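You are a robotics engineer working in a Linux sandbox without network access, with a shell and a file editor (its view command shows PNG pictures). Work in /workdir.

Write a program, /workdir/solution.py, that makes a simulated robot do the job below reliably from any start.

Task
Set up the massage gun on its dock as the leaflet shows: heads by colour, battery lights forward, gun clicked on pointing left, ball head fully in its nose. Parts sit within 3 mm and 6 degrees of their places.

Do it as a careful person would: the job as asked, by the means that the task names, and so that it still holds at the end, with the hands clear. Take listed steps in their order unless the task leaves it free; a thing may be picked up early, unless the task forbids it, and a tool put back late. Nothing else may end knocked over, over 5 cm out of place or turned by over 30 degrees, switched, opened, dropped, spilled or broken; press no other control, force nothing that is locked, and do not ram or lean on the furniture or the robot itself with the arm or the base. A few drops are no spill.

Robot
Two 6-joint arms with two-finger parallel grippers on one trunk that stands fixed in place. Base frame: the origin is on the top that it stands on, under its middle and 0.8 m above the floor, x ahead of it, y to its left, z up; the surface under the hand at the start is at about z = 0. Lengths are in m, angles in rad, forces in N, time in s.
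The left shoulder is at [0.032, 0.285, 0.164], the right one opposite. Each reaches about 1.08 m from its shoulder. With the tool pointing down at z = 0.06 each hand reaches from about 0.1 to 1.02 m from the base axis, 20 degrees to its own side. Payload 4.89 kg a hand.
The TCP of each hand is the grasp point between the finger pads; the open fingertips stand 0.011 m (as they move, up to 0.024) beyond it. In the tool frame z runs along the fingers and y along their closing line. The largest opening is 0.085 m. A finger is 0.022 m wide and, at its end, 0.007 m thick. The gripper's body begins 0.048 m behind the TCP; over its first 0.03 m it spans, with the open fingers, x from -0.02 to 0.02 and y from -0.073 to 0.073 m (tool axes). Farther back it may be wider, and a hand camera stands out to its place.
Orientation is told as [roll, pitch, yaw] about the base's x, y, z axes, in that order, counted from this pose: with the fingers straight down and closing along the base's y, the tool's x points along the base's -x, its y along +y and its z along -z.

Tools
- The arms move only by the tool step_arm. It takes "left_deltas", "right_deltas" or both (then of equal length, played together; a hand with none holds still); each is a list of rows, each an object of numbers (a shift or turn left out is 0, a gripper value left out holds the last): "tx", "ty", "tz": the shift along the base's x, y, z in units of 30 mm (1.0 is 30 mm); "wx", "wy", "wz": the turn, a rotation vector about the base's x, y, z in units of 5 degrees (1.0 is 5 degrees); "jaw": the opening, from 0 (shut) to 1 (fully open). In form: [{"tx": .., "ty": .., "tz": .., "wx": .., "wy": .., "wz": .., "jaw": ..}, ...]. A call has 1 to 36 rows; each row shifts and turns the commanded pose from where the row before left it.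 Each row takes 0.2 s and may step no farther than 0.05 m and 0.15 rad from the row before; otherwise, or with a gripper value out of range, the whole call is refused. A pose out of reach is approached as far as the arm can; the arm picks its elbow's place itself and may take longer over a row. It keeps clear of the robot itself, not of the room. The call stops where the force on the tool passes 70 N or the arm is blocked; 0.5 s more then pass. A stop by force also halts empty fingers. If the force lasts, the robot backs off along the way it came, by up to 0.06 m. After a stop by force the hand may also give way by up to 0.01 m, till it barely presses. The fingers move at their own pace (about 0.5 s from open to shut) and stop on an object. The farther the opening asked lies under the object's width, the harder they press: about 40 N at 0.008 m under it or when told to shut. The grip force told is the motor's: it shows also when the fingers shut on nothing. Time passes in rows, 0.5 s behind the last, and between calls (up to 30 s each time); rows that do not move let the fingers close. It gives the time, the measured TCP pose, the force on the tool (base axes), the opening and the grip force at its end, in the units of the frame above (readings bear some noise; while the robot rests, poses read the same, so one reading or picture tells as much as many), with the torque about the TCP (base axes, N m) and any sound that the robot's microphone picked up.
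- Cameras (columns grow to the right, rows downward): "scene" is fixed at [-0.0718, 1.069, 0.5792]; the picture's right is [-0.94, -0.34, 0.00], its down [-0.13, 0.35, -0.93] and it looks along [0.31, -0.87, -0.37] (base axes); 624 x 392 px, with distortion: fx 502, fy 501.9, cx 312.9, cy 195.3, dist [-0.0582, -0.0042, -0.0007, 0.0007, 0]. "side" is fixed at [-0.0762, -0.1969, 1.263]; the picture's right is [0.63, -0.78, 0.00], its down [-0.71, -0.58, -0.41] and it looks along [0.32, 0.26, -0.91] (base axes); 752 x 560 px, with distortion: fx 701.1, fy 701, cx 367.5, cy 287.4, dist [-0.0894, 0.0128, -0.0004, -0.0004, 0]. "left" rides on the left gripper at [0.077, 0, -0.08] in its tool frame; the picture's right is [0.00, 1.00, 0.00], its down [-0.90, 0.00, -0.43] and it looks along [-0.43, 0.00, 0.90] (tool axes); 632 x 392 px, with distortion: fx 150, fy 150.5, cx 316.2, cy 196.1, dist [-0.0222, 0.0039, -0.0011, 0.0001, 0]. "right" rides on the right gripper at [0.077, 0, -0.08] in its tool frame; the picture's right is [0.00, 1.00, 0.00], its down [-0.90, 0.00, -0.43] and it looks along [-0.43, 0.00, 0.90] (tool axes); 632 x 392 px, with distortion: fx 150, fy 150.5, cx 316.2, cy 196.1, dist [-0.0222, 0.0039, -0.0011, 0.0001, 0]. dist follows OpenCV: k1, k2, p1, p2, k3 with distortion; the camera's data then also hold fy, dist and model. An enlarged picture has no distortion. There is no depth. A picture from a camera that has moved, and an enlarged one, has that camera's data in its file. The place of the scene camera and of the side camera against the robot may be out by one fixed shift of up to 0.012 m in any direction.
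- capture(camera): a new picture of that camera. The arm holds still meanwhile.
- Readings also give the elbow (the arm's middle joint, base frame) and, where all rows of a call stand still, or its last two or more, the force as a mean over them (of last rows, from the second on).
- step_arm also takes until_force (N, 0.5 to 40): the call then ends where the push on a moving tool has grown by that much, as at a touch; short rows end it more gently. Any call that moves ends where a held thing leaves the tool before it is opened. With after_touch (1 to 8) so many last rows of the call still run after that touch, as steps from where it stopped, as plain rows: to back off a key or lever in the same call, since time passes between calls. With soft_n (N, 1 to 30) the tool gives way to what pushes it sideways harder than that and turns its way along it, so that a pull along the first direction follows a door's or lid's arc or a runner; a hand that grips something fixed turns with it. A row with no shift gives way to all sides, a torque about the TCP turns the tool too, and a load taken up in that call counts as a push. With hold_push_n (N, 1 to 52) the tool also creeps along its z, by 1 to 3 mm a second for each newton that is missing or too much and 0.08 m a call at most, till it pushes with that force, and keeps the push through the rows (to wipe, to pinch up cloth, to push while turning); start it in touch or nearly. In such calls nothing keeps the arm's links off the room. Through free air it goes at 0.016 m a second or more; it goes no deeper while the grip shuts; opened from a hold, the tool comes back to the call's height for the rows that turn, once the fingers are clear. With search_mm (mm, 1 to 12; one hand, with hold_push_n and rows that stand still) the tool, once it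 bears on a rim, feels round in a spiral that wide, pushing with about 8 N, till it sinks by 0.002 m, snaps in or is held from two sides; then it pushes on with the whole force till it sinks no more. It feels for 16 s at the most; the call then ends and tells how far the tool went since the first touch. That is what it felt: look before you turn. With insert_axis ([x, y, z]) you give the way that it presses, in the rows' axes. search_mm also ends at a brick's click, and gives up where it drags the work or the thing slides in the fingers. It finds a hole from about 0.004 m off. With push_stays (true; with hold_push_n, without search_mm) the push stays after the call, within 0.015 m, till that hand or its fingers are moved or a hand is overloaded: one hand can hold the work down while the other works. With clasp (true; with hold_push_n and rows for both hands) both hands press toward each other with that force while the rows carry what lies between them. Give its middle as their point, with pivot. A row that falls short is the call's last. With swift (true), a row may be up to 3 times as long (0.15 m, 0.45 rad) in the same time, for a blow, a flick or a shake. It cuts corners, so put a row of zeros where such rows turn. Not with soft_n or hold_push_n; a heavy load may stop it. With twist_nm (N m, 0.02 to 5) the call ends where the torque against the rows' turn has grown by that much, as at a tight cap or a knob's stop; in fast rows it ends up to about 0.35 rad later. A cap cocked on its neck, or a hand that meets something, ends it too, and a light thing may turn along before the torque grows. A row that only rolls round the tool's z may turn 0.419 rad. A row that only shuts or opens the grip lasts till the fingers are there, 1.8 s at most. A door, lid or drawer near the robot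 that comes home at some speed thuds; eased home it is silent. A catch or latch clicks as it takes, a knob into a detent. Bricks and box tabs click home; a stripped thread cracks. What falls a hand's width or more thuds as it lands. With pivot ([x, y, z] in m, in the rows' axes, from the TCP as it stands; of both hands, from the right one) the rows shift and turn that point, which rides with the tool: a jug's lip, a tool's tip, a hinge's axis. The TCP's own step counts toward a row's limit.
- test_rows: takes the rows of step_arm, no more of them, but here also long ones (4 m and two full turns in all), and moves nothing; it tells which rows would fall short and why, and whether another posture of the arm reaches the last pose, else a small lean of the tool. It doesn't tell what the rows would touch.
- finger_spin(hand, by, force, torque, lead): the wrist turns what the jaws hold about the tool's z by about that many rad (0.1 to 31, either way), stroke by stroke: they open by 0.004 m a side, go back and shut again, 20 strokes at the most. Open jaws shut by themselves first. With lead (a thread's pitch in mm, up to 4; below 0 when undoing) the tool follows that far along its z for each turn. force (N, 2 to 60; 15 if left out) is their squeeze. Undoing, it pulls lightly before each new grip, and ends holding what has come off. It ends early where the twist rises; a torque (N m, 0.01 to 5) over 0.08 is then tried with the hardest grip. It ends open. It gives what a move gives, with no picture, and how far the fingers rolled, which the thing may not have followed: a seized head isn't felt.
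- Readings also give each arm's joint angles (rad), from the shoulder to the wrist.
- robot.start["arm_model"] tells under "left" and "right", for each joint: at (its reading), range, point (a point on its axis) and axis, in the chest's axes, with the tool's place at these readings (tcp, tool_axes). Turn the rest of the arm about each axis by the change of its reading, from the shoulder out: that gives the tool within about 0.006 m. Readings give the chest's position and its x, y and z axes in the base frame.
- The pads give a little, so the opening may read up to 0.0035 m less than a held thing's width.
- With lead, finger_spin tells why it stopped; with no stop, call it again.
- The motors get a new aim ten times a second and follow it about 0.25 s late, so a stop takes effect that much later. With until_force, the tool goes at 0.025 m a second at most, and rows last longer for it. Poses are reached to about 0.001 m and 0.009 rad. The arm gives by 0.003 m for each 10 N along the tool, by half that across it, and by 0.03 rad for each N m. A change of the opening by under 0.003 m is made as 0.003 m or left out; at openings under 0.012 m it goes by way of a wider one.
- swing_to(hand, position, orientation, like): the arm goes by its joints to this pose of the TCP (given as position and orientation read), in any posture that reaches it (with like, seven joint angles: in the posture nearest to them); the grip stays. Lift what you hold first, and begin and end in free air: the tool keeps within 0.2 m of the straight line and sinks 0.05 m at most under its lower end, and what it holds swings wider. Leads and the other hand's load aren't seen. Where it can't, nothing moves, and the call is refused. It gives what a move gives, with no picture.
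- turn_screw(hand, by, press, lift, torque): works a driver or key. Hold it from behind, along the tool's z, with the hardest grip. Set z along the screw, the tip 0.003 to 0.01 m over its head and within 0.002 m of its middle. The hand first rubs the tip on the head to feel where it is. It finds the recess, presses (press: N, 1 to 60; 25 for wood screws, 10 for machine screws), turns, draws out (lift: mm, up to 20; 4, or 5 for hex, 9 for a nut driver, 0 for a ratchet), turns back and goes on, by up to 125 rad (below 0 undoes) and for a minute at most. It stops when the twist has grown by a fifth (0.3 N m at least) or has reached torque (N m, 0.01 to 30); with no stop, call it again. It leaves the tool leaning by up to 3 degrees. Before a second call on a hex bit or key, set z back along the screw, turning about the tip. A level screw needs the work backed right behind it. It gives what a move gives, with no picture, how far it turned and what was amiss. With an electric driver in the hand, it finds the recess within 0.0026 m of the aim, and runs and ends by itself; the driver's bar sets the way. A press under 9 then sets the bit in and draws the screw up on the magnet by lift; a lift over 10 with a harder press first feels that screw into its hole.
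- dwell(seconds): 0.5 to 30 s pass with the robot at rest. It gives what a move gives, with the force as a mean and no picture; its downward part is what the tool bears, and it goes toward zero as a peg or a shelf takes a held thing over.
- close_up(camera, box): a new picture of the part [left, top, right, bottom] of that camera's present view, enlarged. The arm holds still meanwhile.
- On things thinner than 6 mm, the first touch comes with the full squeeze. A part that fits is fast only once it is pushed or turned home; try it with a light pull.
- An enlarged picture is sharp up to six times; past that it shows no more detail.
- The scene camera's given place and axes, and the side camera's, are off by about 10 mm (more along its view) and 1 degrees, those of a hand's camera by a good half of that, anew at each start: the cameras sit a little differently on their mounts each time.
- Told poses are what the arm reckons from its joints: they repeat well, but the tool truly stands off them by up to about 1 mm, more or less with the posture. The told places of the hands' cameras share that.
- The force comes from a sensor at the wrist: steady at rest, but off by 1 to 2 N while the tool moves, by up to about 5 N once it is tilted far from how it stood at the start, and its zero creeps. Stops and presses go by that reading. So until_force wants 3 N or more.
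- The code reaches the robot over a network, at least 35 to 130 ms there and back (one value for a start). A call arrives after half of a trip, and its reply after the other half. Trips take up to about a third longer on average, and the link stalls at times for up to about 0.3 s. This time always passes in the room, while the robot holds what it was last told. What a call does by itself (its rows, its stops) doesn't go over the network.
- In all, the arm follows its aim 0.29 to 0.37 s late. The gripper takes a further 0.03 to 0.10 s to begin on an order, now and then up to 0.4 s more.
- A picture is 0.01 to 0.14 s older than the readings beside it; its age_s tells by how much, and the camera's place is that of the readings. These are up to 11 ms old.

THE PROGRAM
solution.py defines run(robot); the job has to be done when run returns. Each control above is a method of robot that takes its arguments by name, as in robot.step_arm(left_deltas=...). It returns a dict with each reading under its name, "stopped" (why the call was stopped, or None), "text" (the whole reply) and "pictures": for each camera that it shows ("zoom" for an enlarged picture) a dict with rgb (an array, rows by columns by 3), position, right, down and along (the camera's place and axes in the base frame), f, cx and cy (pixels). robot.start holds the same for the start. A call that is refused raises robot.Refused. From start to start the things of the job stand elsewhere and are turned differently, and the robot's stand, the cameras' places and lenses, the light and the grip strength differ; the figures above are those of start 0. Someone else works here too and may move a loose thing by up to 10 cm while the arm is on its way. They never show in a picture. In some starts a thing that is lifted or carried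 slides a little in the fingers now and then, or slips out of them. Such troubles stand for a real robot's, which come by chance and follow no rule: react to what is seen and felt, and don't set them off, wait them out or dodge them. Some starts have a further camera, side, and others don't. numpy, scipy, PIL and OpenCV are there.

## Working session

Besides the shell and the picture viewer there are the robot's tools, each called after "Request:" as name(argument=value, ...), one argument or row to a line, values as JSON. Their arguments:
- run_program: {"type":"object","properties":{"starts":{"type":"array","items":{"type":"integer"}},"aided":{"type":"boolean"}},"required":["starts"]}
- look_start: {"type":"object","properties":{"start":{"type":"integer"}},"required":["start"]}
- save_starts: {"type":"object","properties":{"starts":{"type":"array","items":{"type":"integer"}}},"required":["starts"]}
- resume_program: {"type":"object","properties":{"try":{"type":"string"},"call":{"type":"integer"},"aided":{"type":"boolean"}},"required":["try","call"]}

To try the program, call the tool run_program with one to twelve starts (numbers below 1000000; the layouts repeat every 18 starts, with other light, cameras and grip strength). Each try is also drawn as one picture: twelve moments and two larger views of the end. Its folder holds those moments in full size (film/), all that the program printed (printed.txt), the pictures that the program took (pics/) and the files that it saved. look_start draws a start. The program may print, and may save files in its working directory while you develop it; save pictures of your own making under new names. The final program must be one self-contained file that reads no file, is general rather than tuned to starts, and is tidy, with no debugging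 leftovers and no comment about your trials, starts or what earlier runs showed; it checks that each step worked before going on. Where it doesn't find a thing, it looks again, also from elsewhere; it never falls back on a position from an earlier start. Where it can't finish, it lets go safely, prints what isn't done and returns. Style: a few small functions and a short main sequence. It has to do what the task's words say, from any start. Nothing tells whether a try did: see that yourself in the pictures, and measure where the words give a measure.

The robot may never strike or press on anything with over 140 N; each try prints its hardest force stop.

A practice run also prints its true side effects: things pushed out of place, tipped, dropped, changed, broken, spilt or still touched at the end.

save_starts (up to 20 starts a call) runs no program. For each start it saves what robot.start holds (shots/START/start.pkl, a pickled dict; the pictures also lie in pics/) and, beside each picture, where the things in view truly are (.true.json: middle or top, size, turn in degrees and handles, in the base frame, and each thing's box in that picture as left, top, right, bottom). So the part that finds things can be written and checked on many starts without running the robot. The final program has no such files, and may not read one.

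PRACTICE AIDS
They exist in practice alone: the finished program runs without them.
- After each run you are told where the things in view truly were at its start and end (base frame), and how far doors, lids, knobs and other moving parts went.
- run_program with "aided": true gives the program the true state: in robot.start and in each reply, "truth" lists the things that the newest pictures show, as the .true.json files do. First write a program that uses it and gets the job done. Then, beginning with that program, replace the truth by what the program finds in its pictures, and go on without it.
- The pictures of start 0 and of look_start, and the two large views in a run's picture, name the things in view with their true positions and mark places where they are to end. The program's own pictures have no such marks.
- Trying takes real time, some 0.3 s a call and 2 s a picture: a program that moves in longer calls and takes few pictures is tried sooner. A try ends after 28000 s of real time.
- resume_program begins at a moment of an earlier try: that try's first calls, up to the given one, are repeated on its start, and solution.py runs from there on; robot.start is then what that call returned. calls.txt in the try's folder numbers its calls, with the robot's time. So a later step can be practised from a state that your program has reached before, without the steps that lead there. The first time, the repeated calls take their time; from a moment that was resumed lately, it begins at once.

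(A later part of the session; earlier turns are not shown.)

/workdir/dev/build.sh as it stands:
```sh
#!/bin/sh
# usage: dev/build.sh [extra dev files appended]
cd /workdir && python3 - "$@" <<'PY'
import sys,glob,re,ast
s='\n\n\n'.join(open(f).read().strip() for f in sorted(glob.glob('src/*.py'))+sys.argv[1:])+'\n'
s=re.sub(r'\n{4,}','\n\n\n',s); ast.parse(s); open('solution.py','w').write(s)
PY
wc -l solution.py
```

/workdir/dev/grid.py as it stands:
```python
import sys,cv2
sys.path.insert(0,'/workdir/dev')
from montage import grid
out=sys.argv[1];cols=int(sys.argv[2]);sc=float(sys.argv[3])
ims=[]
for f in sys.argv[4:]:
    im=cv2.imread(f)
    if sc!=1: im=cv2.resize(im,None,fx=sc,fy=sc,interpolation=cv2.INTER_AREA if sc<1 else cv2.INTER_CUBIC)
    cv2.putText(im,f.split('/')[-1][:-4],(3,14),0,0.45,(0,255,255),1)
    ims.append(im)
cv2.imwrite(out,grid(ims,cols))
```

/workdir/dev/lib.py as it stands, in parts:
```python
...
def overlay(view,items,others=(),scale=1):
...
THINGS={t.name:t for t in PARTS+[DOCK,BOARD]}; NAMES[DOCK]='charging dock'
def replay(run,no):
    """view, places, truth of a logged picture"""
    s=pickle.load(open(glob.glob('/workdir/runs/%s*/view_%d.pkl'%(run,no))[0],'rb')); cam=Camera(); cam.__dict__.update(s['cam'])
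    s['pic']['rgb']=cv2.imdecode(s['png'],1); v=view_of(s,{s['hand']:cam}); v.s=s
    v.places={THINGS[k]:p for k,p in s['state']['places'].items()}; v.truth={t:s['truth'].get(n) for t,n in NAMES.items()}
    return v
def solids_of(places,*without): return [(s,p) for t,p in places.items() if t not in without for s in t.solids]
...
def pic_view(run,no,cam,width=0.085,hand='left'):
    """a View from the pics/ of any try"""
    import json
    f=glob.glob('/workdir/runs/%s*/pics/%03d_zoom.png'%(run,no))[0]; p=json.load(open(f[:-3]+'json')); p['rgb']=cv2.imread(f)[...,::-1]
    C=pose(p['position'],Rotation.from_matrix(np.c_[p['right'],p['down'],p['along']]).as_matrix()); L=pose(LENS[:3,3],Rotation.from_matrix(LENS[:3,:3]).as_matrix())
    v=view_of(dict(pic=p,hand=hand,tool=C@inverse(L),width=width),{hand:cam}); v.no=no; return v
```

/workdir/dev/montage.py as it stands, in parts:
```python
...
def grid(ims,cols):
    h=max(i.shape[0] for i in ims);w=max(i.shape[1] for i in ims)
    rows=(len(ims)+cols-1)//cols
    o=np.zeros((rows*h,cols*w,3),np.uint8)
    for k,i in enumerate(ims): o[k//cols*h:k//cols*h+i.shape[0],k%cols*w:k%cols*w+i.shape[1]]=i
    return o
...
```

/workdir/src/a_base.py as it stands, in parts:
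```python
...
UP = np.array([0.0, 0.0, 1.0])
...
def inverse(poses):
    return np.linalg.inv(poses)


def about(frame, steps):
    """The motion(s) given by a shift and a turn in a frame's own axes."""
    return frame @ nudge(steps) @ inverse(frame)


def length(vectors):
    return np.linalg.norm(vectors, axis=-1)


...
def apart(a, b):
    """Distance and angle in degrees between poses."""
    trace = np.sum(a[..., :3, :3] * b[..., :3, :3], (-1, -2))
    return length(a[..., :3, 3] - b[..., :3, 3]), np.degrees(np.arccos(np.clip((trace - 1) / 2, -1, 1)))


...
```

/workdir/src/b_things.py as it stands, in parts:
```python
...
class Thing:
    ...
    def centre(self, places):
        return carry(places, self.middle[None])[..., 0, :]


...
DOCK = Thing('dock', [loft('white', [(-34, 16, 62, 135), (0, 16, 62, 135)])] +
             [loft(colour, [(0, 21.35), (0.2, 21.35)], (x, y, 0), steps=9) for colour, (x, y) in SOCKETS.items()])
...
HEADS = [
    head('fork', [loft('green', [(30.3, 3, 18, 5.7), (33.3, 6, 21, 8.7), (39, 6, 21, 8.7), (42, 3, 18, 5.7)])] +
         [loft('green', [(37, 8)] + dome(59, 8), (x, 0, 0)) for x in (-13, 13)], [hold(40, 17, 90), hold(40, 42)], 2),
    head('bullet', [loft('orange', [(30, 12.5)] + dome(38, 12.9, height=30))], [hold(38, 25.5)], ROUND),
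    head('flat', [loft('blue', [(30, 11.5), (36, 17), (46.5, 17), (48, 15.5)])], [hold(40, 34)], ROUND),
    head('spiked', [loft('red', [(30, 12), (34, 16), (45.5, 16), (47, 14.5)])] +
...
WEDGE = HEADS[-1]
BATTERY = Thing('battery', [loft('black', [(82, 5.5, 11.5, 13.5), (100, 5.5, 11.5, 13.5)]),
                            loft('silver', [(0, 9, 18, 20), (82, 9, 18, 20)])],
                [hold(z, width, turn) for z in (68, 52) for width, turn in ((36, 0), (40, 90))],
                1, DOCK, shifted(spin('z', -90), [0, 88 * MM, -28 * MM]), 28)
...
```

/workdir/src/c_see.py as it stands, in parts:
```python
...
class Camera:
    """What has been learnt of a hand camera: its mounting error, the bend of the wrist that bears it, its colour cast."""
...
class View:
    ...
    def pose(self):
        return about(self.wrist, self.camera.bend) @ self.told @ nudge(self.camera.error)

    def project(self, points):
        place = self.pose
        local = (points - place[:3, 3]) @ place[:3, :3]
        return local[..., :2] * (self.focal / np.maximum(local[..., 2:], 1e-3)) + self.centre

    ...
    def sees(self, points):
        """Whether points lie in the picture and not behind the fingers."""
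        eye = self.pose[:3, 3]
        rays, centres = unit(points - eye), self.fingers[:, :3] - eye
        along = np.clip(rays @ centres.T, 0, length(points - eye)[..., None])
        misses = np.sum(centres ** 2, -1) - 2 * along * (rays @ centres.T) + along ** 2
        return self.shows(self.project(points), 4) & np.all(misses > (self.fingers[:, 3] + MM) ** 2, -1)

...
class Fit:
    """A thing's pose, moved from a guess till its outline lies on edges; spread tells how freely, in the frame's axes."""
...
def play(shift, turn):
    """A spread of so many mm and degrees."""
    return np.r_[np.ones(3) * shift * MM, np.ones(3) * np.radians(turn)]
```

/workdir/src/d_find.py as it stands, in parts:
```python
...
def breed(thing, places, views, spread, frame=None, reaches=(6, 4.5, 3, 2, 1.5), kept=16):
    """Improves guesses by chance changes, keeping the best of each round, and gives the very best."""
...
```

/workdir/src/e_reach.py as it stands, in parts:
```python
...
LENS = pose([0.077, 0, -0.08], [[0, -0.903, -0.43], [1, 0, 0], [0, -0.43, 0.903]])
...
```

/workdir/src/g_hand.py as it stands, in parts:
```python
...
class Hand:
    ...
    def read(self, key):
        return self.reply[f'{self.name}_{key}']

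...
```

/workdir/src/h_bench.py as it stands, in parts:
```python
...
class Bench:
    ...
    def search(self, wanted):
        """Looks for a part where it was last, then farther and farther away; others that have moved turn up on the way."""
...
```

```bash
cd /workdir; d=runs/028_start441/pics; python3 dev/grid.py /tmp/g.png 3 0.75 $d/242_zoom.png $d/250_zoom.png $d/251_zoom.png $d/256_zoom.png $d/257_zoom.png $d/303_zoom.png $d/312_zoom.png $d/329_zoom.png $d/336_zoom.png; sed -n 205,275p runs/028_start441/calls.txt | tr '\n' ';'
```

```text
205 495.9 s step_arm;206 499.3 s step_arm;207 499.5 s close_up;208 499.6 s close_up;209 500.9 s step_arm;210 502.1 s step_arm;211 505.2 s step_arm;212 506.6 s step_arm;213 508.0 s step_arm;214 512.3 s step_arm;215 512.4 s close_up;216 512.6 s close_up;217 513.9 s step_arm;218 517.0 s step_arm;219 518.2 s step_arm;220 519.4 s step_arm;221 519.6 s close_up;222 519.8 s close_up;223 521.1 s step_arm;224 524.2 s step_arm;225 525.5 s step_arm;226 525.6 s close_up;227 525.8 s close_up;228 527.1 s step_arm;229 529.8 s step_arm;230 531.0 s step_arm;231 531.1 s close_up;232 531.4 s close_up;233 532.7 s step_arm;234 539.2 s step_arm;235 540.5 s step_arm;236 541.7 s step_arm;237 541.8 s close_up;238 542.0 s close_up;239 543.3 s step_arm;240 544.6 s step_arm;241 547.4 s step_arm;242 548.6 s step_arm;243 548.8 s close_up;244 549.0 s close_up;245 550.2 s step_arm;246 551.5 s step_arm;247 554.4 s step_arm;248 555.6 s step_arm;249 555.8 s close_up;250 556.0 s close_up;251 557.3 s step_arm;252 558.5 s step_arm;253 561.3 s step_arm;254 562.5 s step_arm;255 562.6 s close_up;256 562.9 s close_up;257 564.1 s step_arm;258 566.9 s step_arm;259 568.1 s step_arm;260 568.3 s close_up;261 568.5 s close_up;262 569.8 s step_arm;263 571.1 s step_arm;264 573.8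 s step_arm;265 575.0 s step_arm;266 575.2 s close_up;267 575.4 s close_up;268 576.7 s step_arm;269 577.9 s step_arm;270 579.1 s step_arm;271 581.7 s step_arm;272 583.0 s step_arm;273 587.2 s step_arm;274 587.4 s close_up;275 588.7 s step_arm;
```

View /tmp/g.png

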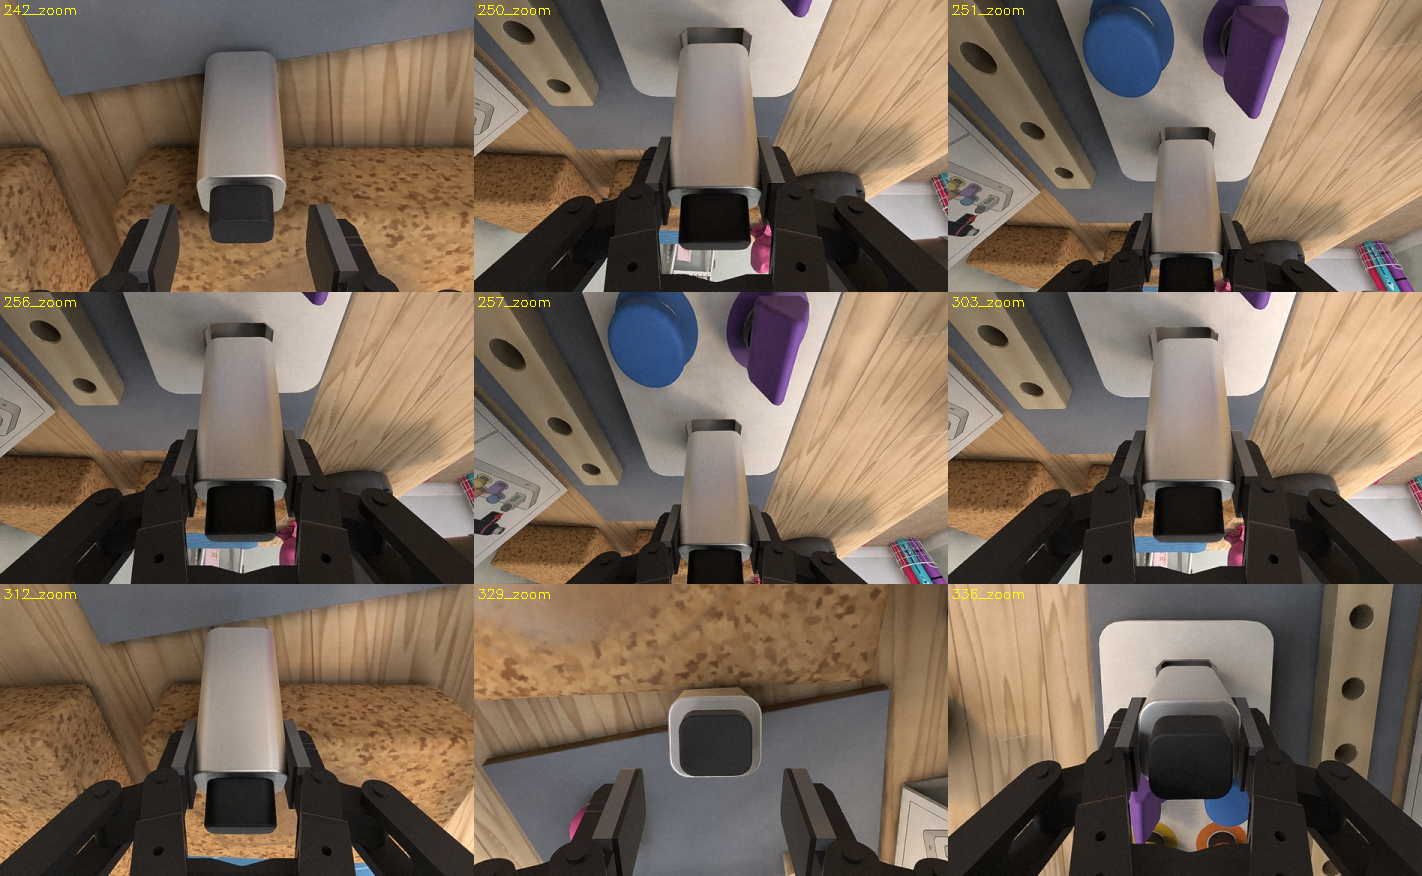

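```bash
cd /workdir; dev/build.sh dev/spy.py
```

```text
1404 solution.py
```

Request:
run_program(
  starts=[441,435],
  aided=true,
)

```text
start 441: the program ran to its end; ended at 791 s after 331 calls; force stops 0; side effects: none; picture: runs/029_start441/film.png
truly, at the start (base frame, m): flat massage head middle [0.395, -0.078, 0.037], turned -90.0 degrees; bullet massage head middle [0.352, 0.121, 0.043], turned -159.0 degrees; fork massage head middle [0.366, -0.19, 0.046], turned -90.0 degrees; wedge massage head middle [0.362, 0.065, 0.042], turned -5.0 degrees; cushion massage head middle [0.424, -0.145, 0.041], turned 8.0 degrees; spiked massage head middle [0.395, -0.023, 0.041], turned -90.0 degrees; battery pack middle [0.343, 0.275, 0.053], turned -100.0 degrees; ball massage head middle [0.25, 0.181, 0.029], turned -90.0 degrees; massage gun middle [0.352, -0.307, 0.032], turned -128.0 degrees; foam roller middle [0.58, -0.46, 0.165], turned 0.0 degrees; mat spray trigger middle [0.41, -0.419, 0.18], turned to -0.0 degrees (shut 0.0, open 20.0); mat spray middle [0.44, -0.415, 0.112], turned 8.0 degrees; massage gun leaflet middle [0.568, -0.05, 0.133], turned -90.0 degrees; massage ball middle [0.532, -0.608, 0.038], turned 0.0 degrees; massage ball middle [0.587, -0.64, 0.038], turned 0.0 degrees; ball bowl middle [0.55, -0.64, 0.028], turned 0.0 degrees
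truly, at the end (base frame, m): flat massage head middle [0.294, -0.038, 0.049], turned -97.0 degrees; bullet massage head middle [0.294, -0.095, 0.059], turned -93.0 degrees; fork massage head middle [0.294, -0.152, 0.059], turned -90.0 degrees; wedge massage head middle [0.236, -0.038, 0.058], turned 90.0 degrees; cushion massage head middle [0.236, -0.095, 0.053], turned -52.0 degrees; spiked massage head middle [0.236, -0.152, 0.053], turned -90.0 degrees; battery pack middle [0.265, 0.038, 0.065], turned -90.0 degrees; ball massage head middle [0.265, 0.128, 0.16], turned 107.0 degrees; massage gun middle [0.265, 0.05, 0.141], turned -90.0 degrees; mat spray trigger middle [0.41, -0.419, 0.18], turned to -0.0 degrees (shut 0.0, open 20.0); foam roller middle [0.58, -0.46, 0.165], turned 0.0 degrees; massage ball middle [0.532, -0.608, 0.038], turned 0.0 degrees; massage ball middle [0.532, -0.672, 0.038], turned 0.0 degrees; mat spray middle [0.44, -0.415, 0.112], turned 8.0 degrees; massage ball middle [0.587, -0.64, 0.038], turned 0.0 degrees; ball bowl middle [0.55, -0.64, 0.028], turned 0.0 degrees
truly, parts that move: mat spray trigger turns from 0 (shut) to 20 (open) degrees: -0 at the start, -0 to -0 on the way, -0 at the end; add key slides from 0 (shut) to 2 (open) mm: -0 at the start, -0 to -0 on the way, -0 at the end; start key slides from 0 (shut) to 2 (open) mm: -0 at the start, -0 to -0 on the way, -0 at the end; clear key slides from 0 (shut) to 2 (open) mm: -0 at the start, -0 to -0 on the way, -0 at the end
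gun: the left hand was stopped: stopped in row 10 (left hand): the held thing left the tool; the commanded pose is now the measured one
The massage gun is set up.

start 435: the program ran to its end; ended at 546 s after 261 calls; force stops 0; side effects: none; picture: runs/029_start435/film.png
truly, at the start (base frame, m): flat massage head middle [0.395, -0.128, 0.037], turned -90.0 degrees; bullet massage head middle [0.323, 0.067, 0.043], turned 108.0 degrees; fork massage head middle [0.395, -0.238, 0.047], turned -90.0 degrees; wedge massage head middle [0.437, 0.011, 0.042], turned 87.0 degrees; cushion massage head middle [0.395, -0.183, 0.041], turned -90.0 degrees; spiked massage head middle [0.44, -0.078, 0.037], turned -96.0 degrees; battery pack middle [0.395, 0.149, 0.059], turned -166.0 degrees; ball massage head middle [0.25, 0.131, 0.029], turned -90.0 degrees; massage gun middle [0.278, -0.332, 0.053], turned 0.0 degrees; mat spray trigger middle [0.41, -0.469, 0.18], turned to -0.0 degrees (shut 0.0, open 20.0); mat spray middle [0.44, -0.465, 0.112], turned 8.0 degrees; foam roller middle [0.58, -0.51, 0.165], turned 0.0 degrees; sponge middle [0.325, -0.475, 0.016]; add key middle [0.231, -0.455, 0.059], slid to -0.0 (shut 0.0, open 0.002); start key middle [0.231, -0.495, 0.059], slid to -0.0 (shut 0.0, open 0.002); clear key middle [0.231, -0.535, 0.059], slid to -0.0 (shut 0.0, open 0.002)
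truly, at the end (base frame, m): flat massage head middle [0.293, -0.088, 0.049], turned -104.0 degrees; bullet massage head middle [0.294, -0.145, 0.059], turned 111.0 degrees; fork massage head middle [0.294, -0.202, 0.059], turned -90.0 degrees; wedge massage head middle [0.236, -0.088, 0.058], turned 90.0 degrees; cushion massage head middle [0.236, -0.145, 0.053], turned -65.0 degrees; spiked massage head middle [0.236, -0.202, 0.053], turned -90.0 degrees; battery pack middle [0.265, -0.012, 0.065], turned -91.0 degrees; ball massage head middle [0.265, 0.079, 0.16], turned 107.0 degrees; massage gun middle [0.266, 0.0, 0.141], turned -90.0 degrees; mat spray trigger middle [0.41, -0.469, 0.18], turned to -0.0 degrees (shut 0.0, open 20.0); foam roller middle [0.58, -0.51, 0.165], turned 0.0 degrees; mat spray middle [0.44, -0.465, 0.112], turned 8.0 degrees; massage ball middle [0.532, -0.658, 0.038], turned 0.0 degrees; massage ball middle [0.532, -0.722, 0.038], turned 0.0 degrees; massage ball middle [0.587, -0.69, 0.038], turned 0.0 degrees; stretch strap middle [0.381, -0.649, 0.019], its own corners [[0.218, -0.615, 0.002], [0.411, -0.67, 0.001], [0.411, -0.67, 0.041], [0.218, -0.575, 0.002]], 21% lying open
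truly, parts that move: mat spray trigger turns from 0 (shut) to 20 (open) degrees: -0 at the start, -0 to -0 on the way, -0 at the end; add key slides from 0 (shut) to 2 (open) mm: -0 at the start, -0 to -0 on the way, -0 at the end; start key slides from 0 (shut) to 2 (open) mm: -0 at the start, -0 to -0 on the way, -0 at the end; clear key slides from 0 (shut) to 2 (open) mm: -0 at the start, -0 to -0 on the way, -0 at the end
The massage gun is set up.
```

```bash
cd /workdir; python3 dev/brief.py 029; grep -h "calibrate\|find batt" runs/029_start441/log.txt; grep -h -A24 "MOVE battery" runs/029_start441/log.txt | cut -c1-190; grep -h "MOVE battery" runs/0*/log.txt | grep -v "lean 0/0" | cut -c1-150
```

```text
## 029_start435 [261 856s] END
   [45] find bullet head 22 merit 0.52 err [2.2, 0.2, -0.3] tilt 0.0/0 at [0.325, 0.067, 0.043] 
   [45] find wedge head 22 merit 0.50 err [1.7, -0.1, 0.3] tilt 0.0/0 dyaw 1.3 at [0.439, 0.011, 0.042] 
   [99] gauge [99] shares [0.93, 0.95] vis 158 tip shift [-1.0, -0.0, -0.1] rot [-0.0, 0.0, -0.0] err [2.5, 0.1, -0.4] tilt 0.1/0 <flat h>
   [140] gauge [140] shares [0.9, 0.9] vis 161 tip shift [-0.1, -0.3, 0.1] rot [-0.1, 0.1, 0.0] err [2.4, 0.6, -1.3] tilt 0.2/0 <cushio>
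   [183] gauge [183] shares [0.83, 0.84] vis 389 tip shift [-1.5, -0.1, -0.8] rot [0.7, -0.2, -0.2] err [2.2, -0.3, 0.6] tilt 1.1/1 dyaw 0.1 <batter>
   [239] feel short 19.0 off [0.4, 19.0, -0.6] F [0.1, 0.4, -0.2] <ball h>
## 029_start441 [331 1156s] END
   [108] REVIEW: gone ['cushion head'] [106, 108] <flat h>
   [108] search cushion head <flat h>
   [162] == MOVE cushion head left cost 6.6 w 34 lean 30/45 from [0.335, 0.193, 0.024] to [0.235, -0.096, 0.053] cam [-0.4, 0.6, -0.7] 
   [222] == MOVE gun left cost 14.0 w 48 lean 4/0 from [0.352, -0.308, 0.032] to [0.389, 0.189, 0.033] cam [-1.0, -0.0, -0.0] 
   [239] search gun <gun le>
   [247] == MOVE gun left cost 8.9 w 35 lean 25/60 from [0.389, 0.191, 0.031] to [0.265, 0.049, 0.141] cam [0.5, -0.0, -0.9] 
   [256] reply left stopped in row 10 (left hand): the held thing left the tool; the comma thud F [0.2, 0.8, -0.6] at [0.3724, 0.1662, 0.1774] w 0.0259 <gun le>
   [256] !! TROUBLE in put : the left hand was stopped: stopped in row 10 (left hand): the held thing left the tool; the commanded pose is now the measured one <gun le>
   [258] search gun <gun le>
   [266] == MOVE gun right cost 9.4 w 35 lean 26/60 from [0.343, 0.173, 0.031] to [0.265, 0.049, 0.141] cam [0.5, -0.0, -0.9] 
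   (1 repeats)
[24 66s] calibrate [-0.6, 5.2, -11.0] [0.67, -0.11, 0.11] bend [0.05, -0.01] err [-0.7, -1.0, 0.1] tilt 0.0/0 dyaw -0.2
[46 141s] calibrate [-10.2, 7.3, 9.1] [0.12, -0.96, -0.2] bend [0.08, -0.01] err [-0.6, -1.2, 0.0] tilt 0.0/0 dyaw -0.1
[46 162s]   find battery 22 merit 0.88 err [-0.2, -0.9, -0.3] tilt 22.5/23 dyaw -1.0 at [0.343, 0.274, 0.053]
[202 718s] == MOVE battery left cost 4.2 w 40 lean 8/15 from [0.343, 0.274, 0.053] to [0.265, 0.037, 0.065] cam [-0.0, -1.0, -0.3]
[205 724s]   confirm battery True [205] share 0.97 vis 370 err [-0.0, -0.8, -0.0] tilt 22.6/23 dyaw -0.7
[209 730s]   feel short 0.6 off [-0.0, -0.3, 0.5] F [1.6, 0.6, 0.8]
[211 737s]   picked w 0.0399 grip 35.9
[213 746s]   gauge [213] shares [0.87, 0.81] vis 392 tip shift [0.0, 0.2, -0.2] rot [-0.3, 0.5, 0.1] err [-0.5, -1.1, -0.3] tilt 0.8/1 dyaw -0.1
[214 747s]   confirm dock True [214] share 0.99 vis 689 err [-0.7, -1.1, 0.3] tilt 0.1/0 dyaw -0.2
[216 765s]   feel short 4.4 off [0.2, 0.3, 4.4] F [0.8, 0.5, 0.6]
[222 783s]   confirm dock True [220, 222] share 0.95 vis 1546 err [-0.7, -1.3, 0.1] tilt 0.1/0 dyaw -0.2
[222 783s]   confirm battery True [220, 222] share 0.89 vis 533 err [-0.3, -1.4, -0.3] tilt 0.1/0 dyaw -0.2
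[222 783s]   inspected battery seated [0.1, -0.1, -0.1] tilt 0.0 yaw -0.0 | true [0.265, 0.038, 0.065] -90.0 0 
[222 785s] == MOVE gun left cost 14.0 w 48 lean 4/0 from [0.352, -0.308, 0.032] to [0.389, 0.189, 0.033] cam [-1.0, -0.0, -0.0]
[226 801s]   confirm gun True [226] share 0.69 vis 484 err [-0.8, -1.2, -0.3] tilt 86.3/86 dyaw -0.1
[229 806s]   feel short 0.2 off [0.1, 0.1, 0.0] F [0.4, 0.4, 0.7]
[231 813s]   picked w 0.0479 grip 36.0
[233 825s]   gauge [233] shares [0.74, 0.75] vis 345 tip shift [0.1, -0.3, -0.9] rot [0.2, -0.7, -0.1] err [-0.8, -1.2, -0.3] tilt 89.9/90 dyaw -0.1
[237 841s]   feel short 4.7 off [0.7, -0.8, 4.6] F [1.2, 0.6, -2.3]
[239 845s] search gun
[247 867s]   find gun 4 merit 0.76 err [-1.0, -1.2, -0.9] tilt 85.1/86 dyaw 0.2 at [0.389, 0.191, 0.031]
[247 867s] == MOVE gun left cost 8.9 w 35 lean 25/60 from [0.389, 0.191, 0.031] to [0.265, 0.049, 0.141] cam [0.5, -0.0, -0.9]
[250 878s]   confirm gun True [250] share 0.84 vis 376 err [-1.3, -1.5, -1.0] tilt 85.2/86 dyaw 0.0
[253 882s]   feel short 0.4 off [0.2, -0.3, -0.1] F [0.6, -0.1, -0.3]
[255 889s]   picked w 0.036 grip 40.4
[256 894s]    reply left stopped in row 10 (left hand): the held thing left the tool; the comma thud F [0.2, 0.8, -0.6] at [0.3724, 0.1662, 0.1774] w 0.0259
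[256 894s] !! TROUBLE in put : the left hand was stopped: stopped in row 10 (left hand): the held thing left the tool; the commanded pose is now the measured one
[258 897s] search gun
[168 439s] == MOVE battery right cost 0.9 w 36 lean 1/0 from [0.447, 0.267, 0.059] to [0.264, 0.088, 0.065] cam [-1.0, 0.0, 0.0]
[259 929s] == MOVE battery left cost 16.5 w 36 lean 60/60 from [0.265, 0.038, 0.065] to [0.265, 0.039, 0.065] cam [-0.5, 0.0, 0.9]
[223 759s] == MOVE battery left cost 4.3 w 40 lean 8/15 from [0.343, 0.275, 0.052] to [0.265, 0.038, 0.065] cam [-0.0, -1.0, -0.3]
[171 526s] == MOVE battery right cost 4.0 w 40 lean 8/30 from [0.343, 0.274, 0.053] to [0.265, 0.037, 0.065] cam [-0.0, -0.9, -0.5]
[202 718s] == MOVE battery left cost 4.2 w 40 lean 8/15 from [0.343, 0.274, 0.053] to [0.265, 0.037, 0.065] cam [-0.0, -1.0, -0.3]
```

```bash
cd /workdir; cat > /tmp/t8.py <<'E'
exec(open('/workdir/dev/lib.py').read())
st=pickle.load(open('/workdir/runs/029_start441/state_202.pkl','rb')); places={THINGS[k]:v for k,v in st['places'].items()}
cams=[Camera(),Camera()]
for c,d in zip(cams,st['cams']): c.__dict__.update(d)
import json
print(json.load(open('/workdir/runs/028_start441/pics/250_zoom.json')))
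ims=[]
for hand,cam in zip(('left','right'),cams):
    v=pic_view('028_start441',251,cam,0.04,hand); f=Fit(DOCK,places[DOCK],[v],solids_of(places,DOCK),play((4,4,.3),(.05,.05,2))); print(hand,f.share,(f.place[:3,3]-places[DOCK][:3,3])*1000)
E
python3 /tmp/t8.py
```

```text
{'position': [0.2652, -0.0742, 0.1601], 'right': [-1.0, -0.0012, -0.0053], 'down': [-0.005, 0.5652, 0.8249], 'along': [0.002, 0.8249, -0.5652], 'f': 347.4, 'cx': 317.7, 'cy': 145.4, 'age_s': 0.03}
left 0.999999999999941 [-0.1416  0.4277 -0.1825]
right 0.8595308523847337 [  4.2012 -29.1606   2.6606]
```

```bash
cd /workdir; cat > /tmp/t8.py <<'E'
exec(open('/workdir/dev/lib.py').read())
st=pickle.load(open('/workdir/runs/029_start441/state_202.pkl','rb')); places={THINGS[k]:v for k,v in st['places'].items()}
cam=Camera(); cam.__dict__.update(st['cams'][0]); ims=[]
def tool(v): return about(v.wrist,cam.bend)@v.told@inverse(pose(LENS[:3,3],Rotation.from_matrix(LENS[:3,:3]).as_matrix()))
v=pic_view('028_start441',242,cam,0.048); f=Fit(BATTERY,places[BATTERY],[v],[],play(3,2)); print('pre',f.share,(BATTERY.centre(f.place)-BATTERY.centre(places[BATTERY]))*1000)
ims.append(overlay(v,[(BATTERY.solids,f.place)]))
T=tool(v)@pose([0,0,0.06]); g=inverse(f.place)@T; print(g)
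seat=places[DOCK]@BATTERY.seat
for no in (250,256,262,267,273,280,286,292,297,303):
    v=pic_view('028_start441',no,cam,0.04); T=tool(v); guess=T@inverse(g)
    fits=[Fit(BATTERY,guess,[v],solids_of(places,BATTERY),sp,T@pose(0.012*UP)) for sp in (play((1.5,1,1.5),(.7,2,.7)),play(5,5))]
    print(no,*['%.2f %s tilt %s |'%(f.share,((inverse(seat)@f.place)[:3,3]*1000).round(1),np.degrees(Rotation.from_matrix((inverse(seat)@f.place)[:3,:3]).as_rotvec()).round(1)) for f in fits],'guess',((inverse(seat)@guess)[:3,3]*1000).round(1))
    if no in (250,303,273): ims.append(overlay(v,[(BATTERY.solids,fits[0].place)]))
cv2.imwrite('/tmp/g.png',grid(ims,2))
E
python3 /tmp/t8.py
```

```text
pre 0.9377865253303697 [ 0.19   -0.0941  0.2949]
[[ 0.8668 -0.0225 -0.4981  0.0037]
 [-0.0198 -0.9997  0.0109 -0.0004]
 [-0.4982  0.0004 -0.8671  0.0741]
 [ 0.      0.      0.      1.    ]]
250 0.93 [ 0.6  0.6 40.8] tilt [ 0.3 -0.6  1.5] | 0.94 [ 0.6  0.7 40.8] tilt [ 0.3 -0.7  1.2] | guess [ 0.1  1.  40.7]
256 0.90 [ 1.5 -1.2 40.4] tilt [-0.4 -3.   0.9] | 0.90 [ 1.6 -1.2 40.4] tilt [-0.3 -3.1  0.5] | guess [ 1.  -0.8 40.3]
262 0.92 [ 1.9  0.6 41.2] tilt [-0.  -3.5  0.9] | 0.90 [ 2.   0.6 41.2] tilt [-0.  -3.7  0.6] | guess [ 1.5  1.  41.2]
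267 0.92 [ 2.9 -0.2 39.9] tilt [-0.1 -3.3  0.5] | 0.92 [ 3.  -0.1 39.9] tilt [-0.1 -3.4  0.3] | guess [ 2.5  0.3 39.8]
273 0.95 [-1.   0.2 40.8] tilt [ 0.1 -3.6  0.4] | 0.94 [-1.   0.3 40.8] tilt [ 0.1 -3.7  0.1] | guess [-1.5  0.6 40.6]
280 0.94 [ 2.   2.4 39.7] tilt [ 0.  -3.5  0.6] | 0.93 [ 2.   2.3 39.7] tilt [ 0.  -3.6  0.7] | guess [ 1.5  2.8 39.6]
286 0.91 [ 1.7 -2.9 40.6] tilt [-0.3 -3.3  0.4] | 0.92 [ 1.7 -2.9 40.6] tilt [-0.3 -3.5  0.1] | guess [ 1.2 -2.5 40.6]
292 0.93 [ 3.4  1.7 41.2] tilt [-0.2 -3.6  0.5] | 0.93 [ 3.4  1.8 41.1] tilt [-0.2 -3.9  0.2] | guess [ 3.   2.2 41.1]
297 0.92 [-1.6 -2.4 39.4] tilt [ 0.1 -3.6  0.3] | 0.92 [-1.6 -2.3 39.4] tilt [ 0.1 -3.7  0. ] | guess [-2.  -1.9 39.3]
303 0.88 [ 3.4 -3.2 40.5] tilt [-0.6 -3.3  0.8] | 0.89 [ 3.5 -3.2 40.5] tilt [-0.5 -3.6  0.5] | guess [ 3.  -2.7 40.4]
```

View /tmp/g.png

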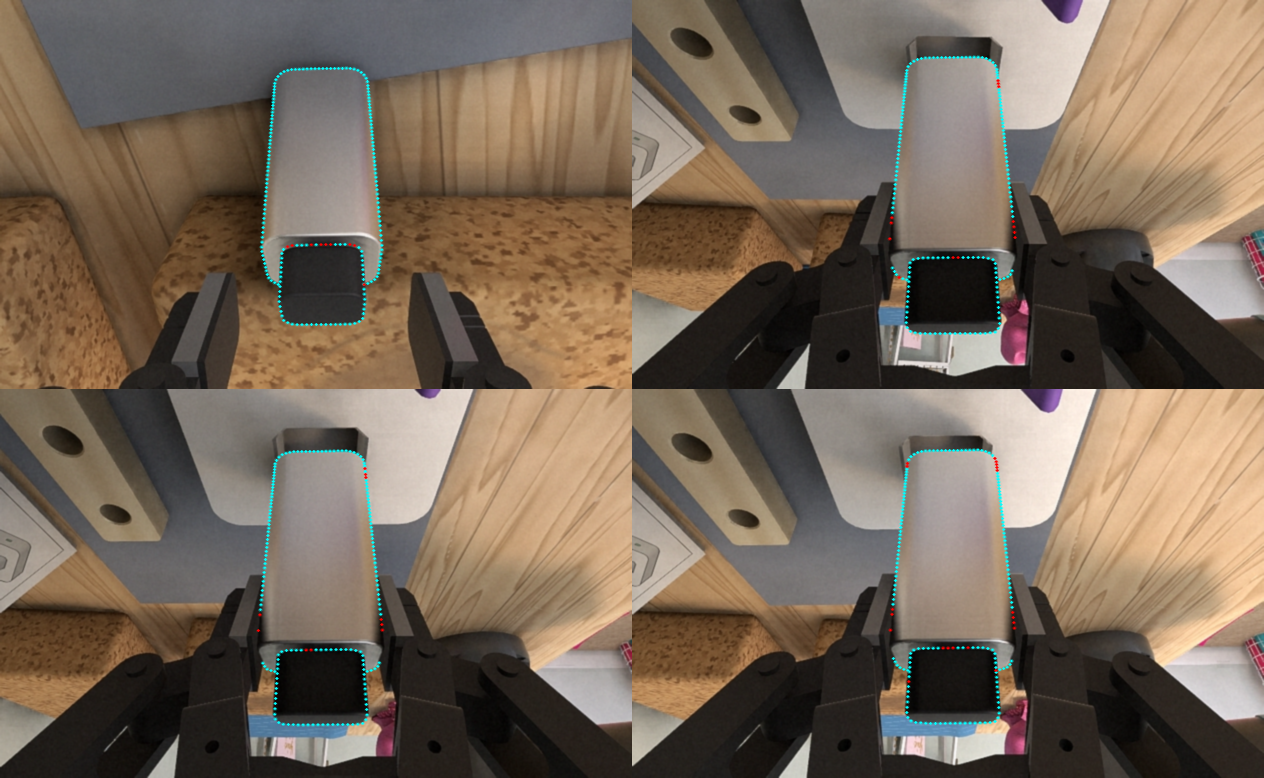

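```bash
cd /workdir; cat > /tmp/t9.py <<'E'
exec(open('/tmp/t8.py').read().split('for no in')[0]); ims=[]
d=lambda f:'%.2f/%.2f %s %s |'%(f.share,f.merit,((inverse(ref)@f.place)[:3,3]*1000).round(1),np.degrees(Rotation.from_matrix((inverse(ref)@f.place)[:3,:3]).as_rotvec()).round(1))
v=pic_view('028_start441',250,cam,0.04); T=tool(v); frame=T@pose(0.012*UP); ob=solids_of(places,BATTERY)
ref=Fit(BATTERY,T@inverse(g),[v],ob,play(5,5),frame).place
for k in range(14):
    guess=about(frame,np.random.normal(size=6)*play((1,.3,1),(.3,1,.3)))@T@inverse(g)
    slid=breed(BATTERY,np.array([guess]*16),[v],play((6,0,6),(0,12,0)),frame)
    firm,loose=(Fit(BATTERY,s,[v],ob,play((1.5,1,1.5),(.7,2,.7)),frame) for s in (guess,slid))
    print(d(firm),d(loose))
    if apart(firm.place,ref)[1]>2 and not ims: ims.append(overlay(v,[(BATTERY.solids,firm.place)],scale=2))
if ims: cv2.imwrite('/tmp/g.png',ims[0])
v=pic_view('028_start441',242,cam,0.048); ref=f.place
print('pre-pick')
for k in range(8):
    guess=about(pose(BATTERY.centre(ref)),np.random.normal(size=6)*play(.7,.7))@ref
    print(d(Fit(BATTERY,guess,[v],[],play((3,3,.3),(.1,.1,2)))))
E
python3 /tmp/t9.py
```

```text
pre 0.9377865253303697 [ 0.19   -0.0941  0.2949]
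[[ 0.8668 -0.0225 -0.4981  0.0037]
 [-0.0198 -0.9997  0.0109 -0.0004]
 [-0.4982  0.0004 -0.8671  0.0741]
 [ 0.      0.      0.      1.    ]]
0.90/0.71 [-1.1 -0.  -0.2] [0.  2.9 0.5] | 0.90/0.72 [-1.1 -0.  -0.2] [0.  3.1 0.5] |
0.90/0.71 [-1.2  0.  -0.2] [0.  3.  0.1] | 0.89/0.70 [-1.1  0.  -0.1] [0.  3.1 0.1] |
0.93/0.74 [ 0.  -0.1  0. ] [-0.   0.1  0.7] | 0.90/0.71 [-1.1 -0.1 -0.2] [0.  3.1 0.6] |
0.93/0.73 [-0.  -0.1 -0. ] [-0.1 -0.   0.2] | 0.89/0.71 [-1.1 -0.  -0.2] [-0.   3.1  0.2] |
0.93/0.74 [-0.  -0.1  0. ] [-0.   0.1  0.7] | 0.90/0.71 [-1.1 -0.1 -0.2] [0.  3.1 0.6] |
0.90/0.71 [-1.1  0.  -0.2] [0.  3.  0.1] | 0.88/0.70 [-1.1  0.  -0.1] [0.  3.1 0.1] |
0.93/0.74 [ 0.  -0.1  0. ] [-0.1  0.1  0.6] | 0.90/0.71 [-1.1 -0.1 -0.2] [-0.   3.1  0.6] |
0.93/0.74 [-0.  -0.1  0. ] [-0.   0.1  0.6] | 0.93/0.73 [-0.1 -0.1  0. ] [-0.   0.4  0.6] |
0.90/0.71 [-1.1 -0.  -0.2] [-0.   3.   0.4] | 0.90/0.71 [-1.1 -0.  -0.2] [-0.   3.1  0.4] |
0.93/0.73 [-0. -0.  0.] [0.  0.2 0.6] | 0.90/0.71 [-1.1 -0.  -0.2] [0.  3.1 0.5] |
0.93/0.74 [-0.  -0.1  0. ] [-0.  -0.   0.6] | 0.90/0.71 [-1.1 -0.1 -0.1] [0.  3.1 0.6] |
0.91/0.72 [-1.1 -0.  -0.2] [0.  3.  0.4] | 0.90/0.71 [-1.2 -0.  -0.2] [0.  3.  0.4] |
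0.94/0.74 [-0.   0.1  0. ] [ 0.1  0.1 -0.3] | 0.88/0.70 [-1.1  0.1 -0.1] [ 0.   3.2 -0.3] |
0.89/0.71 [-1.2  0.  -0.2] [0.  2.9 0.1] | 0.93/0.73 [-0.  0.  0.] [0.  0.2 0.1] |
pre-pick
0.89/0.70 [0.1 0.6 0.4] [ 0.3  0.8 -3.2] |
0.95/0.75 [-0.2  0.   0.6] [ 0.   1.7 -0.2] |
0.91/0.72 [-0.1  0.2  0. ] [ 0.1  0.2 -0.7] |
0.91/0.72 [ 0.3 -0.2  0.3] [-0.1  0.2  0.8] |
0.96/0.75 [ 0.2 -0.5  0.1] [-0.3 -0.2  2.1] |
0.90/0.71 [-0.1 -0.   0. ] [-0.   0.2  0.2] |
0.94/0.74 [ 0.8 -0.4  0.4] [-0.2 -0.5  2. ] |
0.97/0.76 [-0.1 -0.2 -0.2] [-0.1 -0.3  0.9] |
```

```bash
cd /workdir; python3 - <<'E'
import glob,re,numpy as np,collections
D=collections.defaultdict(list); C=collections.defaultdict(list); G=collections.defaultdict(list)
for f in sorted(glob.glob('runs/0*/log.txt')):
    r=f.split('/')[1]
    if int(r[:3])<20: continue
    part=''
    for l in open(f):
        m=re.search(r'MOVE (\w+)',l)
        if m: part=m[1]
        m=re.search(r' find (\w+).* (\d+) merit (\S+) err (\[.*?\])',l)
        if m: D[m[1]].append((float(m[3]),int(m[2]),round(np.linalg.norm(eval(m[4])),1),r))
        m=re.search(r'confirm (\w+).* (True|False) (\[.*?\]) share (\S+) vis (\d+) err (\[.*?\])',l)
        if m: C[m[1],len(eval(m[3]))>1].append((float(m[4]),round(np.linalg.norm(eval(m[6])),1),r[:3]+r[9:]))
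        m=re.search(r'gauge.*shares (\[.*?\])',l)
        if m: G[part].append(max(eval(m[1])))
for k,v in D.items():
    good=sorted(x for x in v if x[2]<5); print(k,len(v),'median',np.median([x[0] for x in good]),'low',[(x[0],x[1],x[3][9:]) for x in good[:4]],'WRONG',[x for x in v if x[2]>=5])
for k,v in sorted(C.items()):
    good=sorted(x for x in v if x[1]<4); print(k,len(v),np.median([x[0] for x in good]),good[:4])
print({k:(min(v),np.median(v)) for k,v in G.items()})
E
cat > /tmp/t10.py <<'E'
exec(open('/workdir/dev/lib.py').read())
st=pickle.load(open('/workdir/runs/029_start435/state_45.pkl','rb')); places={THINGS[k]:v for k,v in st['places'].items()}
nos=sorted(int(f.split('_')[-1][:-4]) for f in glob.glob('/workdir/runs/029_start435/view_*.pkl')); ims=[]
cams={}
for h,d in zip(('left','right'),st['cams']): cams[h]=Camera(); cams[h].__dict__.update(d); print(d['gains'])
for th in (HEADS[1],WEDGE):
    V=[replay('029_start435',n) for n in nos if 4<n<=45]
    for v in V: v.camera=cams[v.s['hand']]
    p=th.centre(places[th]); V=sorted((v for v in V if v.sees(p[None])[0]),key=lambda v:length(v.target-p))[:6]
    for v in V:
        im=overlay(v,[(th.solids,places[th])],solids_of(places,th),scale=2); x,y=(v.project(p[None])[0]*2).astype(int); im=cv2.copyMakeBorder(im,110,110,110,110,0); ims.append(im[y:y+220,x:x+220])
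cv2.imwrite('/tmp/g.png',grid(ims,6))
E
python3 /tmp/t10.py
```

```text
fork 32 median 0.81 low [(0.57, 22, '435'), (0.57, 22, '306'), (0.68, 22, '206'), (0.71, 22, '222')] WRONG []
bullet 36 median 0.76 low [(0.52, 22, '435'), (0.58, 22, '203'), (0.64, 22, '230'), (0.65, 22, '207')] WRONG []
flat 32 median 0.8200000000000001 low [(0.7, 22, '326'), (0.73, 22, '223'), (0.73, 22, '246'), (0.74, 22, '226')] WRONG []
spiked 32 median 0.77 low [(0.66, 22, '435'), (0.69, 22, '223'), (0.7, 22, '219'), (0.7, 22, '226')] WRONG []
cushion 37 median 0.81 low [(0.66, 4, '207'), (0.68, 4, '441'), (0.68, 22, '435'), (0.7, 22, '206')] WRONG []
wedge 32 median 0.66 low [(0.5, 22, '435'), (0.58, 22, '306'), (0.59, 22, '411'), (0.59, 22, '246')] WRONG []
battery 43 median 0.79 low [(0.38, 4, '206'), (0.43, 4, '206'), (0.51, 4, '206'), (0.62, 22, '216')] WRONG [(0.47, 4, np.float64(255.0), '020_start203'), (0.32, 4, np.float64(124.0), '020_start203'), (0.27, 4, np.float64(383.7), '020_start206'), (0.35, 4, np.float64(5.3), '020_start206'), (0.43, 4, np.float64(5.5), '020_start206'), (0.4, 4, np.float64(5.3), '020_start206')]
gun 47 median 0.71 low [(0.56, 22, '207'), (0.57, 4, '239'), (0.58, 22, '215'), (0.59, 22, '206')] WRONG []
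ball 35 median 0.84 low [(0.63, 22, '435'), (0.66, 22, '222'), (0.66, 22, '240'), (0.7, 22, '216')] WRONG []
('ball', False) 34 0.93 [(0.84, np.float64(0.6), '027411'), (0.88, np.float64(0.7), '020206'), (0.9, np.float64(0.5), '024326'), (0.9, np.float64(0.5), '024335')]
('ball', True) 41 0.9 [(0.62, np.float64(2.0), '021216'), (0.82, np.float64(2.1), '020210'), (0.85, np.float64(1.0), '021219'), (0.85, np.float64(1.1), '027429')]
('battery', False) 35 0.96 [(0.62, np.float64(1.2), '021217'), (0.83, np.float64(1.3), '021229'), (0.85, np.float64(0.9), '020206'), (0.87, np.float64(0.9), '024306')]
('battery', True) 44 0.9 [(0.81, np.float64(2.0), '020206'), (0.82, np.float64(0.2), '020206'), (0.83, np.float64(0.7), '020200'), (0.83, np.float64(1.0), '024306')]
('bullet', False) 36 0.945 [(0.77, np.float64(0.9), '022239'), (0.8, np.float64(0.2), '020209'), (0.84, np.float64(1.0), '021231'), (0.85, np.float64(0.7), '024335')]
('bullet', True) 42 0.785 [(0.61, np.float64(0.9), '020206'), (0.62, np.float64(0.9), '020206'), (0.62, np.float64(1.4), '020203'), (0.68, np.float64(2.2), '021223')]
('cushion', False) 35 1.0 [(0.85, np.float64(1.8), '029441'), (0.94, np.float64(1.8), '020207'), (0.95, np.float64(0.7), '024315'), (0.96, np.float64(1.8), '027375')]
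('cushion', True) 43 0.84 [(0.6, np.float64(1.2), '020207'), (0.62, np.float64(1.5), '029441'), (0.63, np.float64(1.5), '020206'), (0.63, np.float64(1.8), '021223')]
('dock', False) 316 0.99 [(0.78, np.float64(1.0), '027375'), (0.84, np.float64(0.6), '027375'), (0.84, np.float64(0.9), '021219'), (0.84, np.float64(1.4), '020215')]
('dock', True) 357 0.98 [(0.7, np.float64(2.0), '021223'), (0.73, np.float64(1.5), '020203'), (0.82, np.float64(2.4), '021223'), (0.83, np.float64(2.0), '021223')]
('flat', False) 32 1.0 [(0.95, np.float64(1.1), '024326'), (0.97, np.float64(0.6), '021230'), (0.97, np.float64(0.8), '020200'), (0.97, np.float64(1.0), '020214')]
('flat', True) 43 0.79 [(0.63, np.float64(1.9), '020206'), (0.65, np.float64(1.7), '020206'), (0.69, np.float64(1.7), '020203'), (0.74, np.float64(1.7), '027411')]
('fork', False) 32 0.97 [(0.81, np.float64(1.3), '029441'), (0.83, np.float64(0.7), '024315'), (0.9, np.float64(0.5), '020207'), (0.91, np.float64(1.8), '021226')]
('fork', True) 43 0.88 [(0.64, np.float64(1.7), '020206'), (0.68, np.float64(1.4), '020200'), (0.69, np.float64(2.1), '020206'), (0.7, np.float64(1.1), '020207')]
('gun', False) 85 0.78 [(0.31, np.float64(0.7), '022239'), (0.44, np.float64(1.3), '022246'), (0.48, np.float64(1.3), '022246'), (0.51, np.float64(1.5), '020210')]
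('gun', True) 98 0.85 [(0.59, np.float64(0.4), '021216'), (0.63, np.float64(1.0), '020203'), (0.71, np.float64(1.1), '022250'), (0.72, np.float64(0.7), '021226')]
('spiked', False) 33 0.88 [(0.57, np.float64(2.3), '020215'), (0.8, np.float64(1.2), '021229'), (0.82, np.float64(1.2), '020209'), (0.85, np.float64(0.8), '020206')]
('spiked', True) 44 0.845 [(0.5, np.float64(2.2), '020206'), (0.53, np.float64(1.7), '020206'), (0.62, np.float64(2.3), '020203'), (0.66, np.float64(1.3), '020214')]
('wedge', False) 32 0.94 [(0.49, np.float64(1.2), '021231'), (0.51, np.float64(2.2), '027375'), (0.52, np.float64(1.7), '027393'), (0.56, np.float64(0.9), '027429')]
('wedge', True) 43 0.68 [(0.45, np.float64(1.9), '020206'), (0.52, np.float64(0.7), '020207'), (0.52, np.float64(1.7), '020206'), (0.53, np.float64(1.9), '021226')]
{'fork': (0.66, np.float64(0.77)), 'bullet': (0.62, np.float64(0.77)), 'flat': (0.81, np.float64(0.9)), 'spiked': (0.67, np.float64(0.81)), 'cushion': (0.69, np.float64(0.86)), 'wedge': (0.83, np.float64(0.96)), 'battery': (0.65, np.float64(0.83)), 'gun': (0.67, np.float64(0.76)), 'ball': (0.73, np.float64(0.81))}
[1.0175 0.9312 0.8946]
[0.8317 0.9263 1.0083]
```

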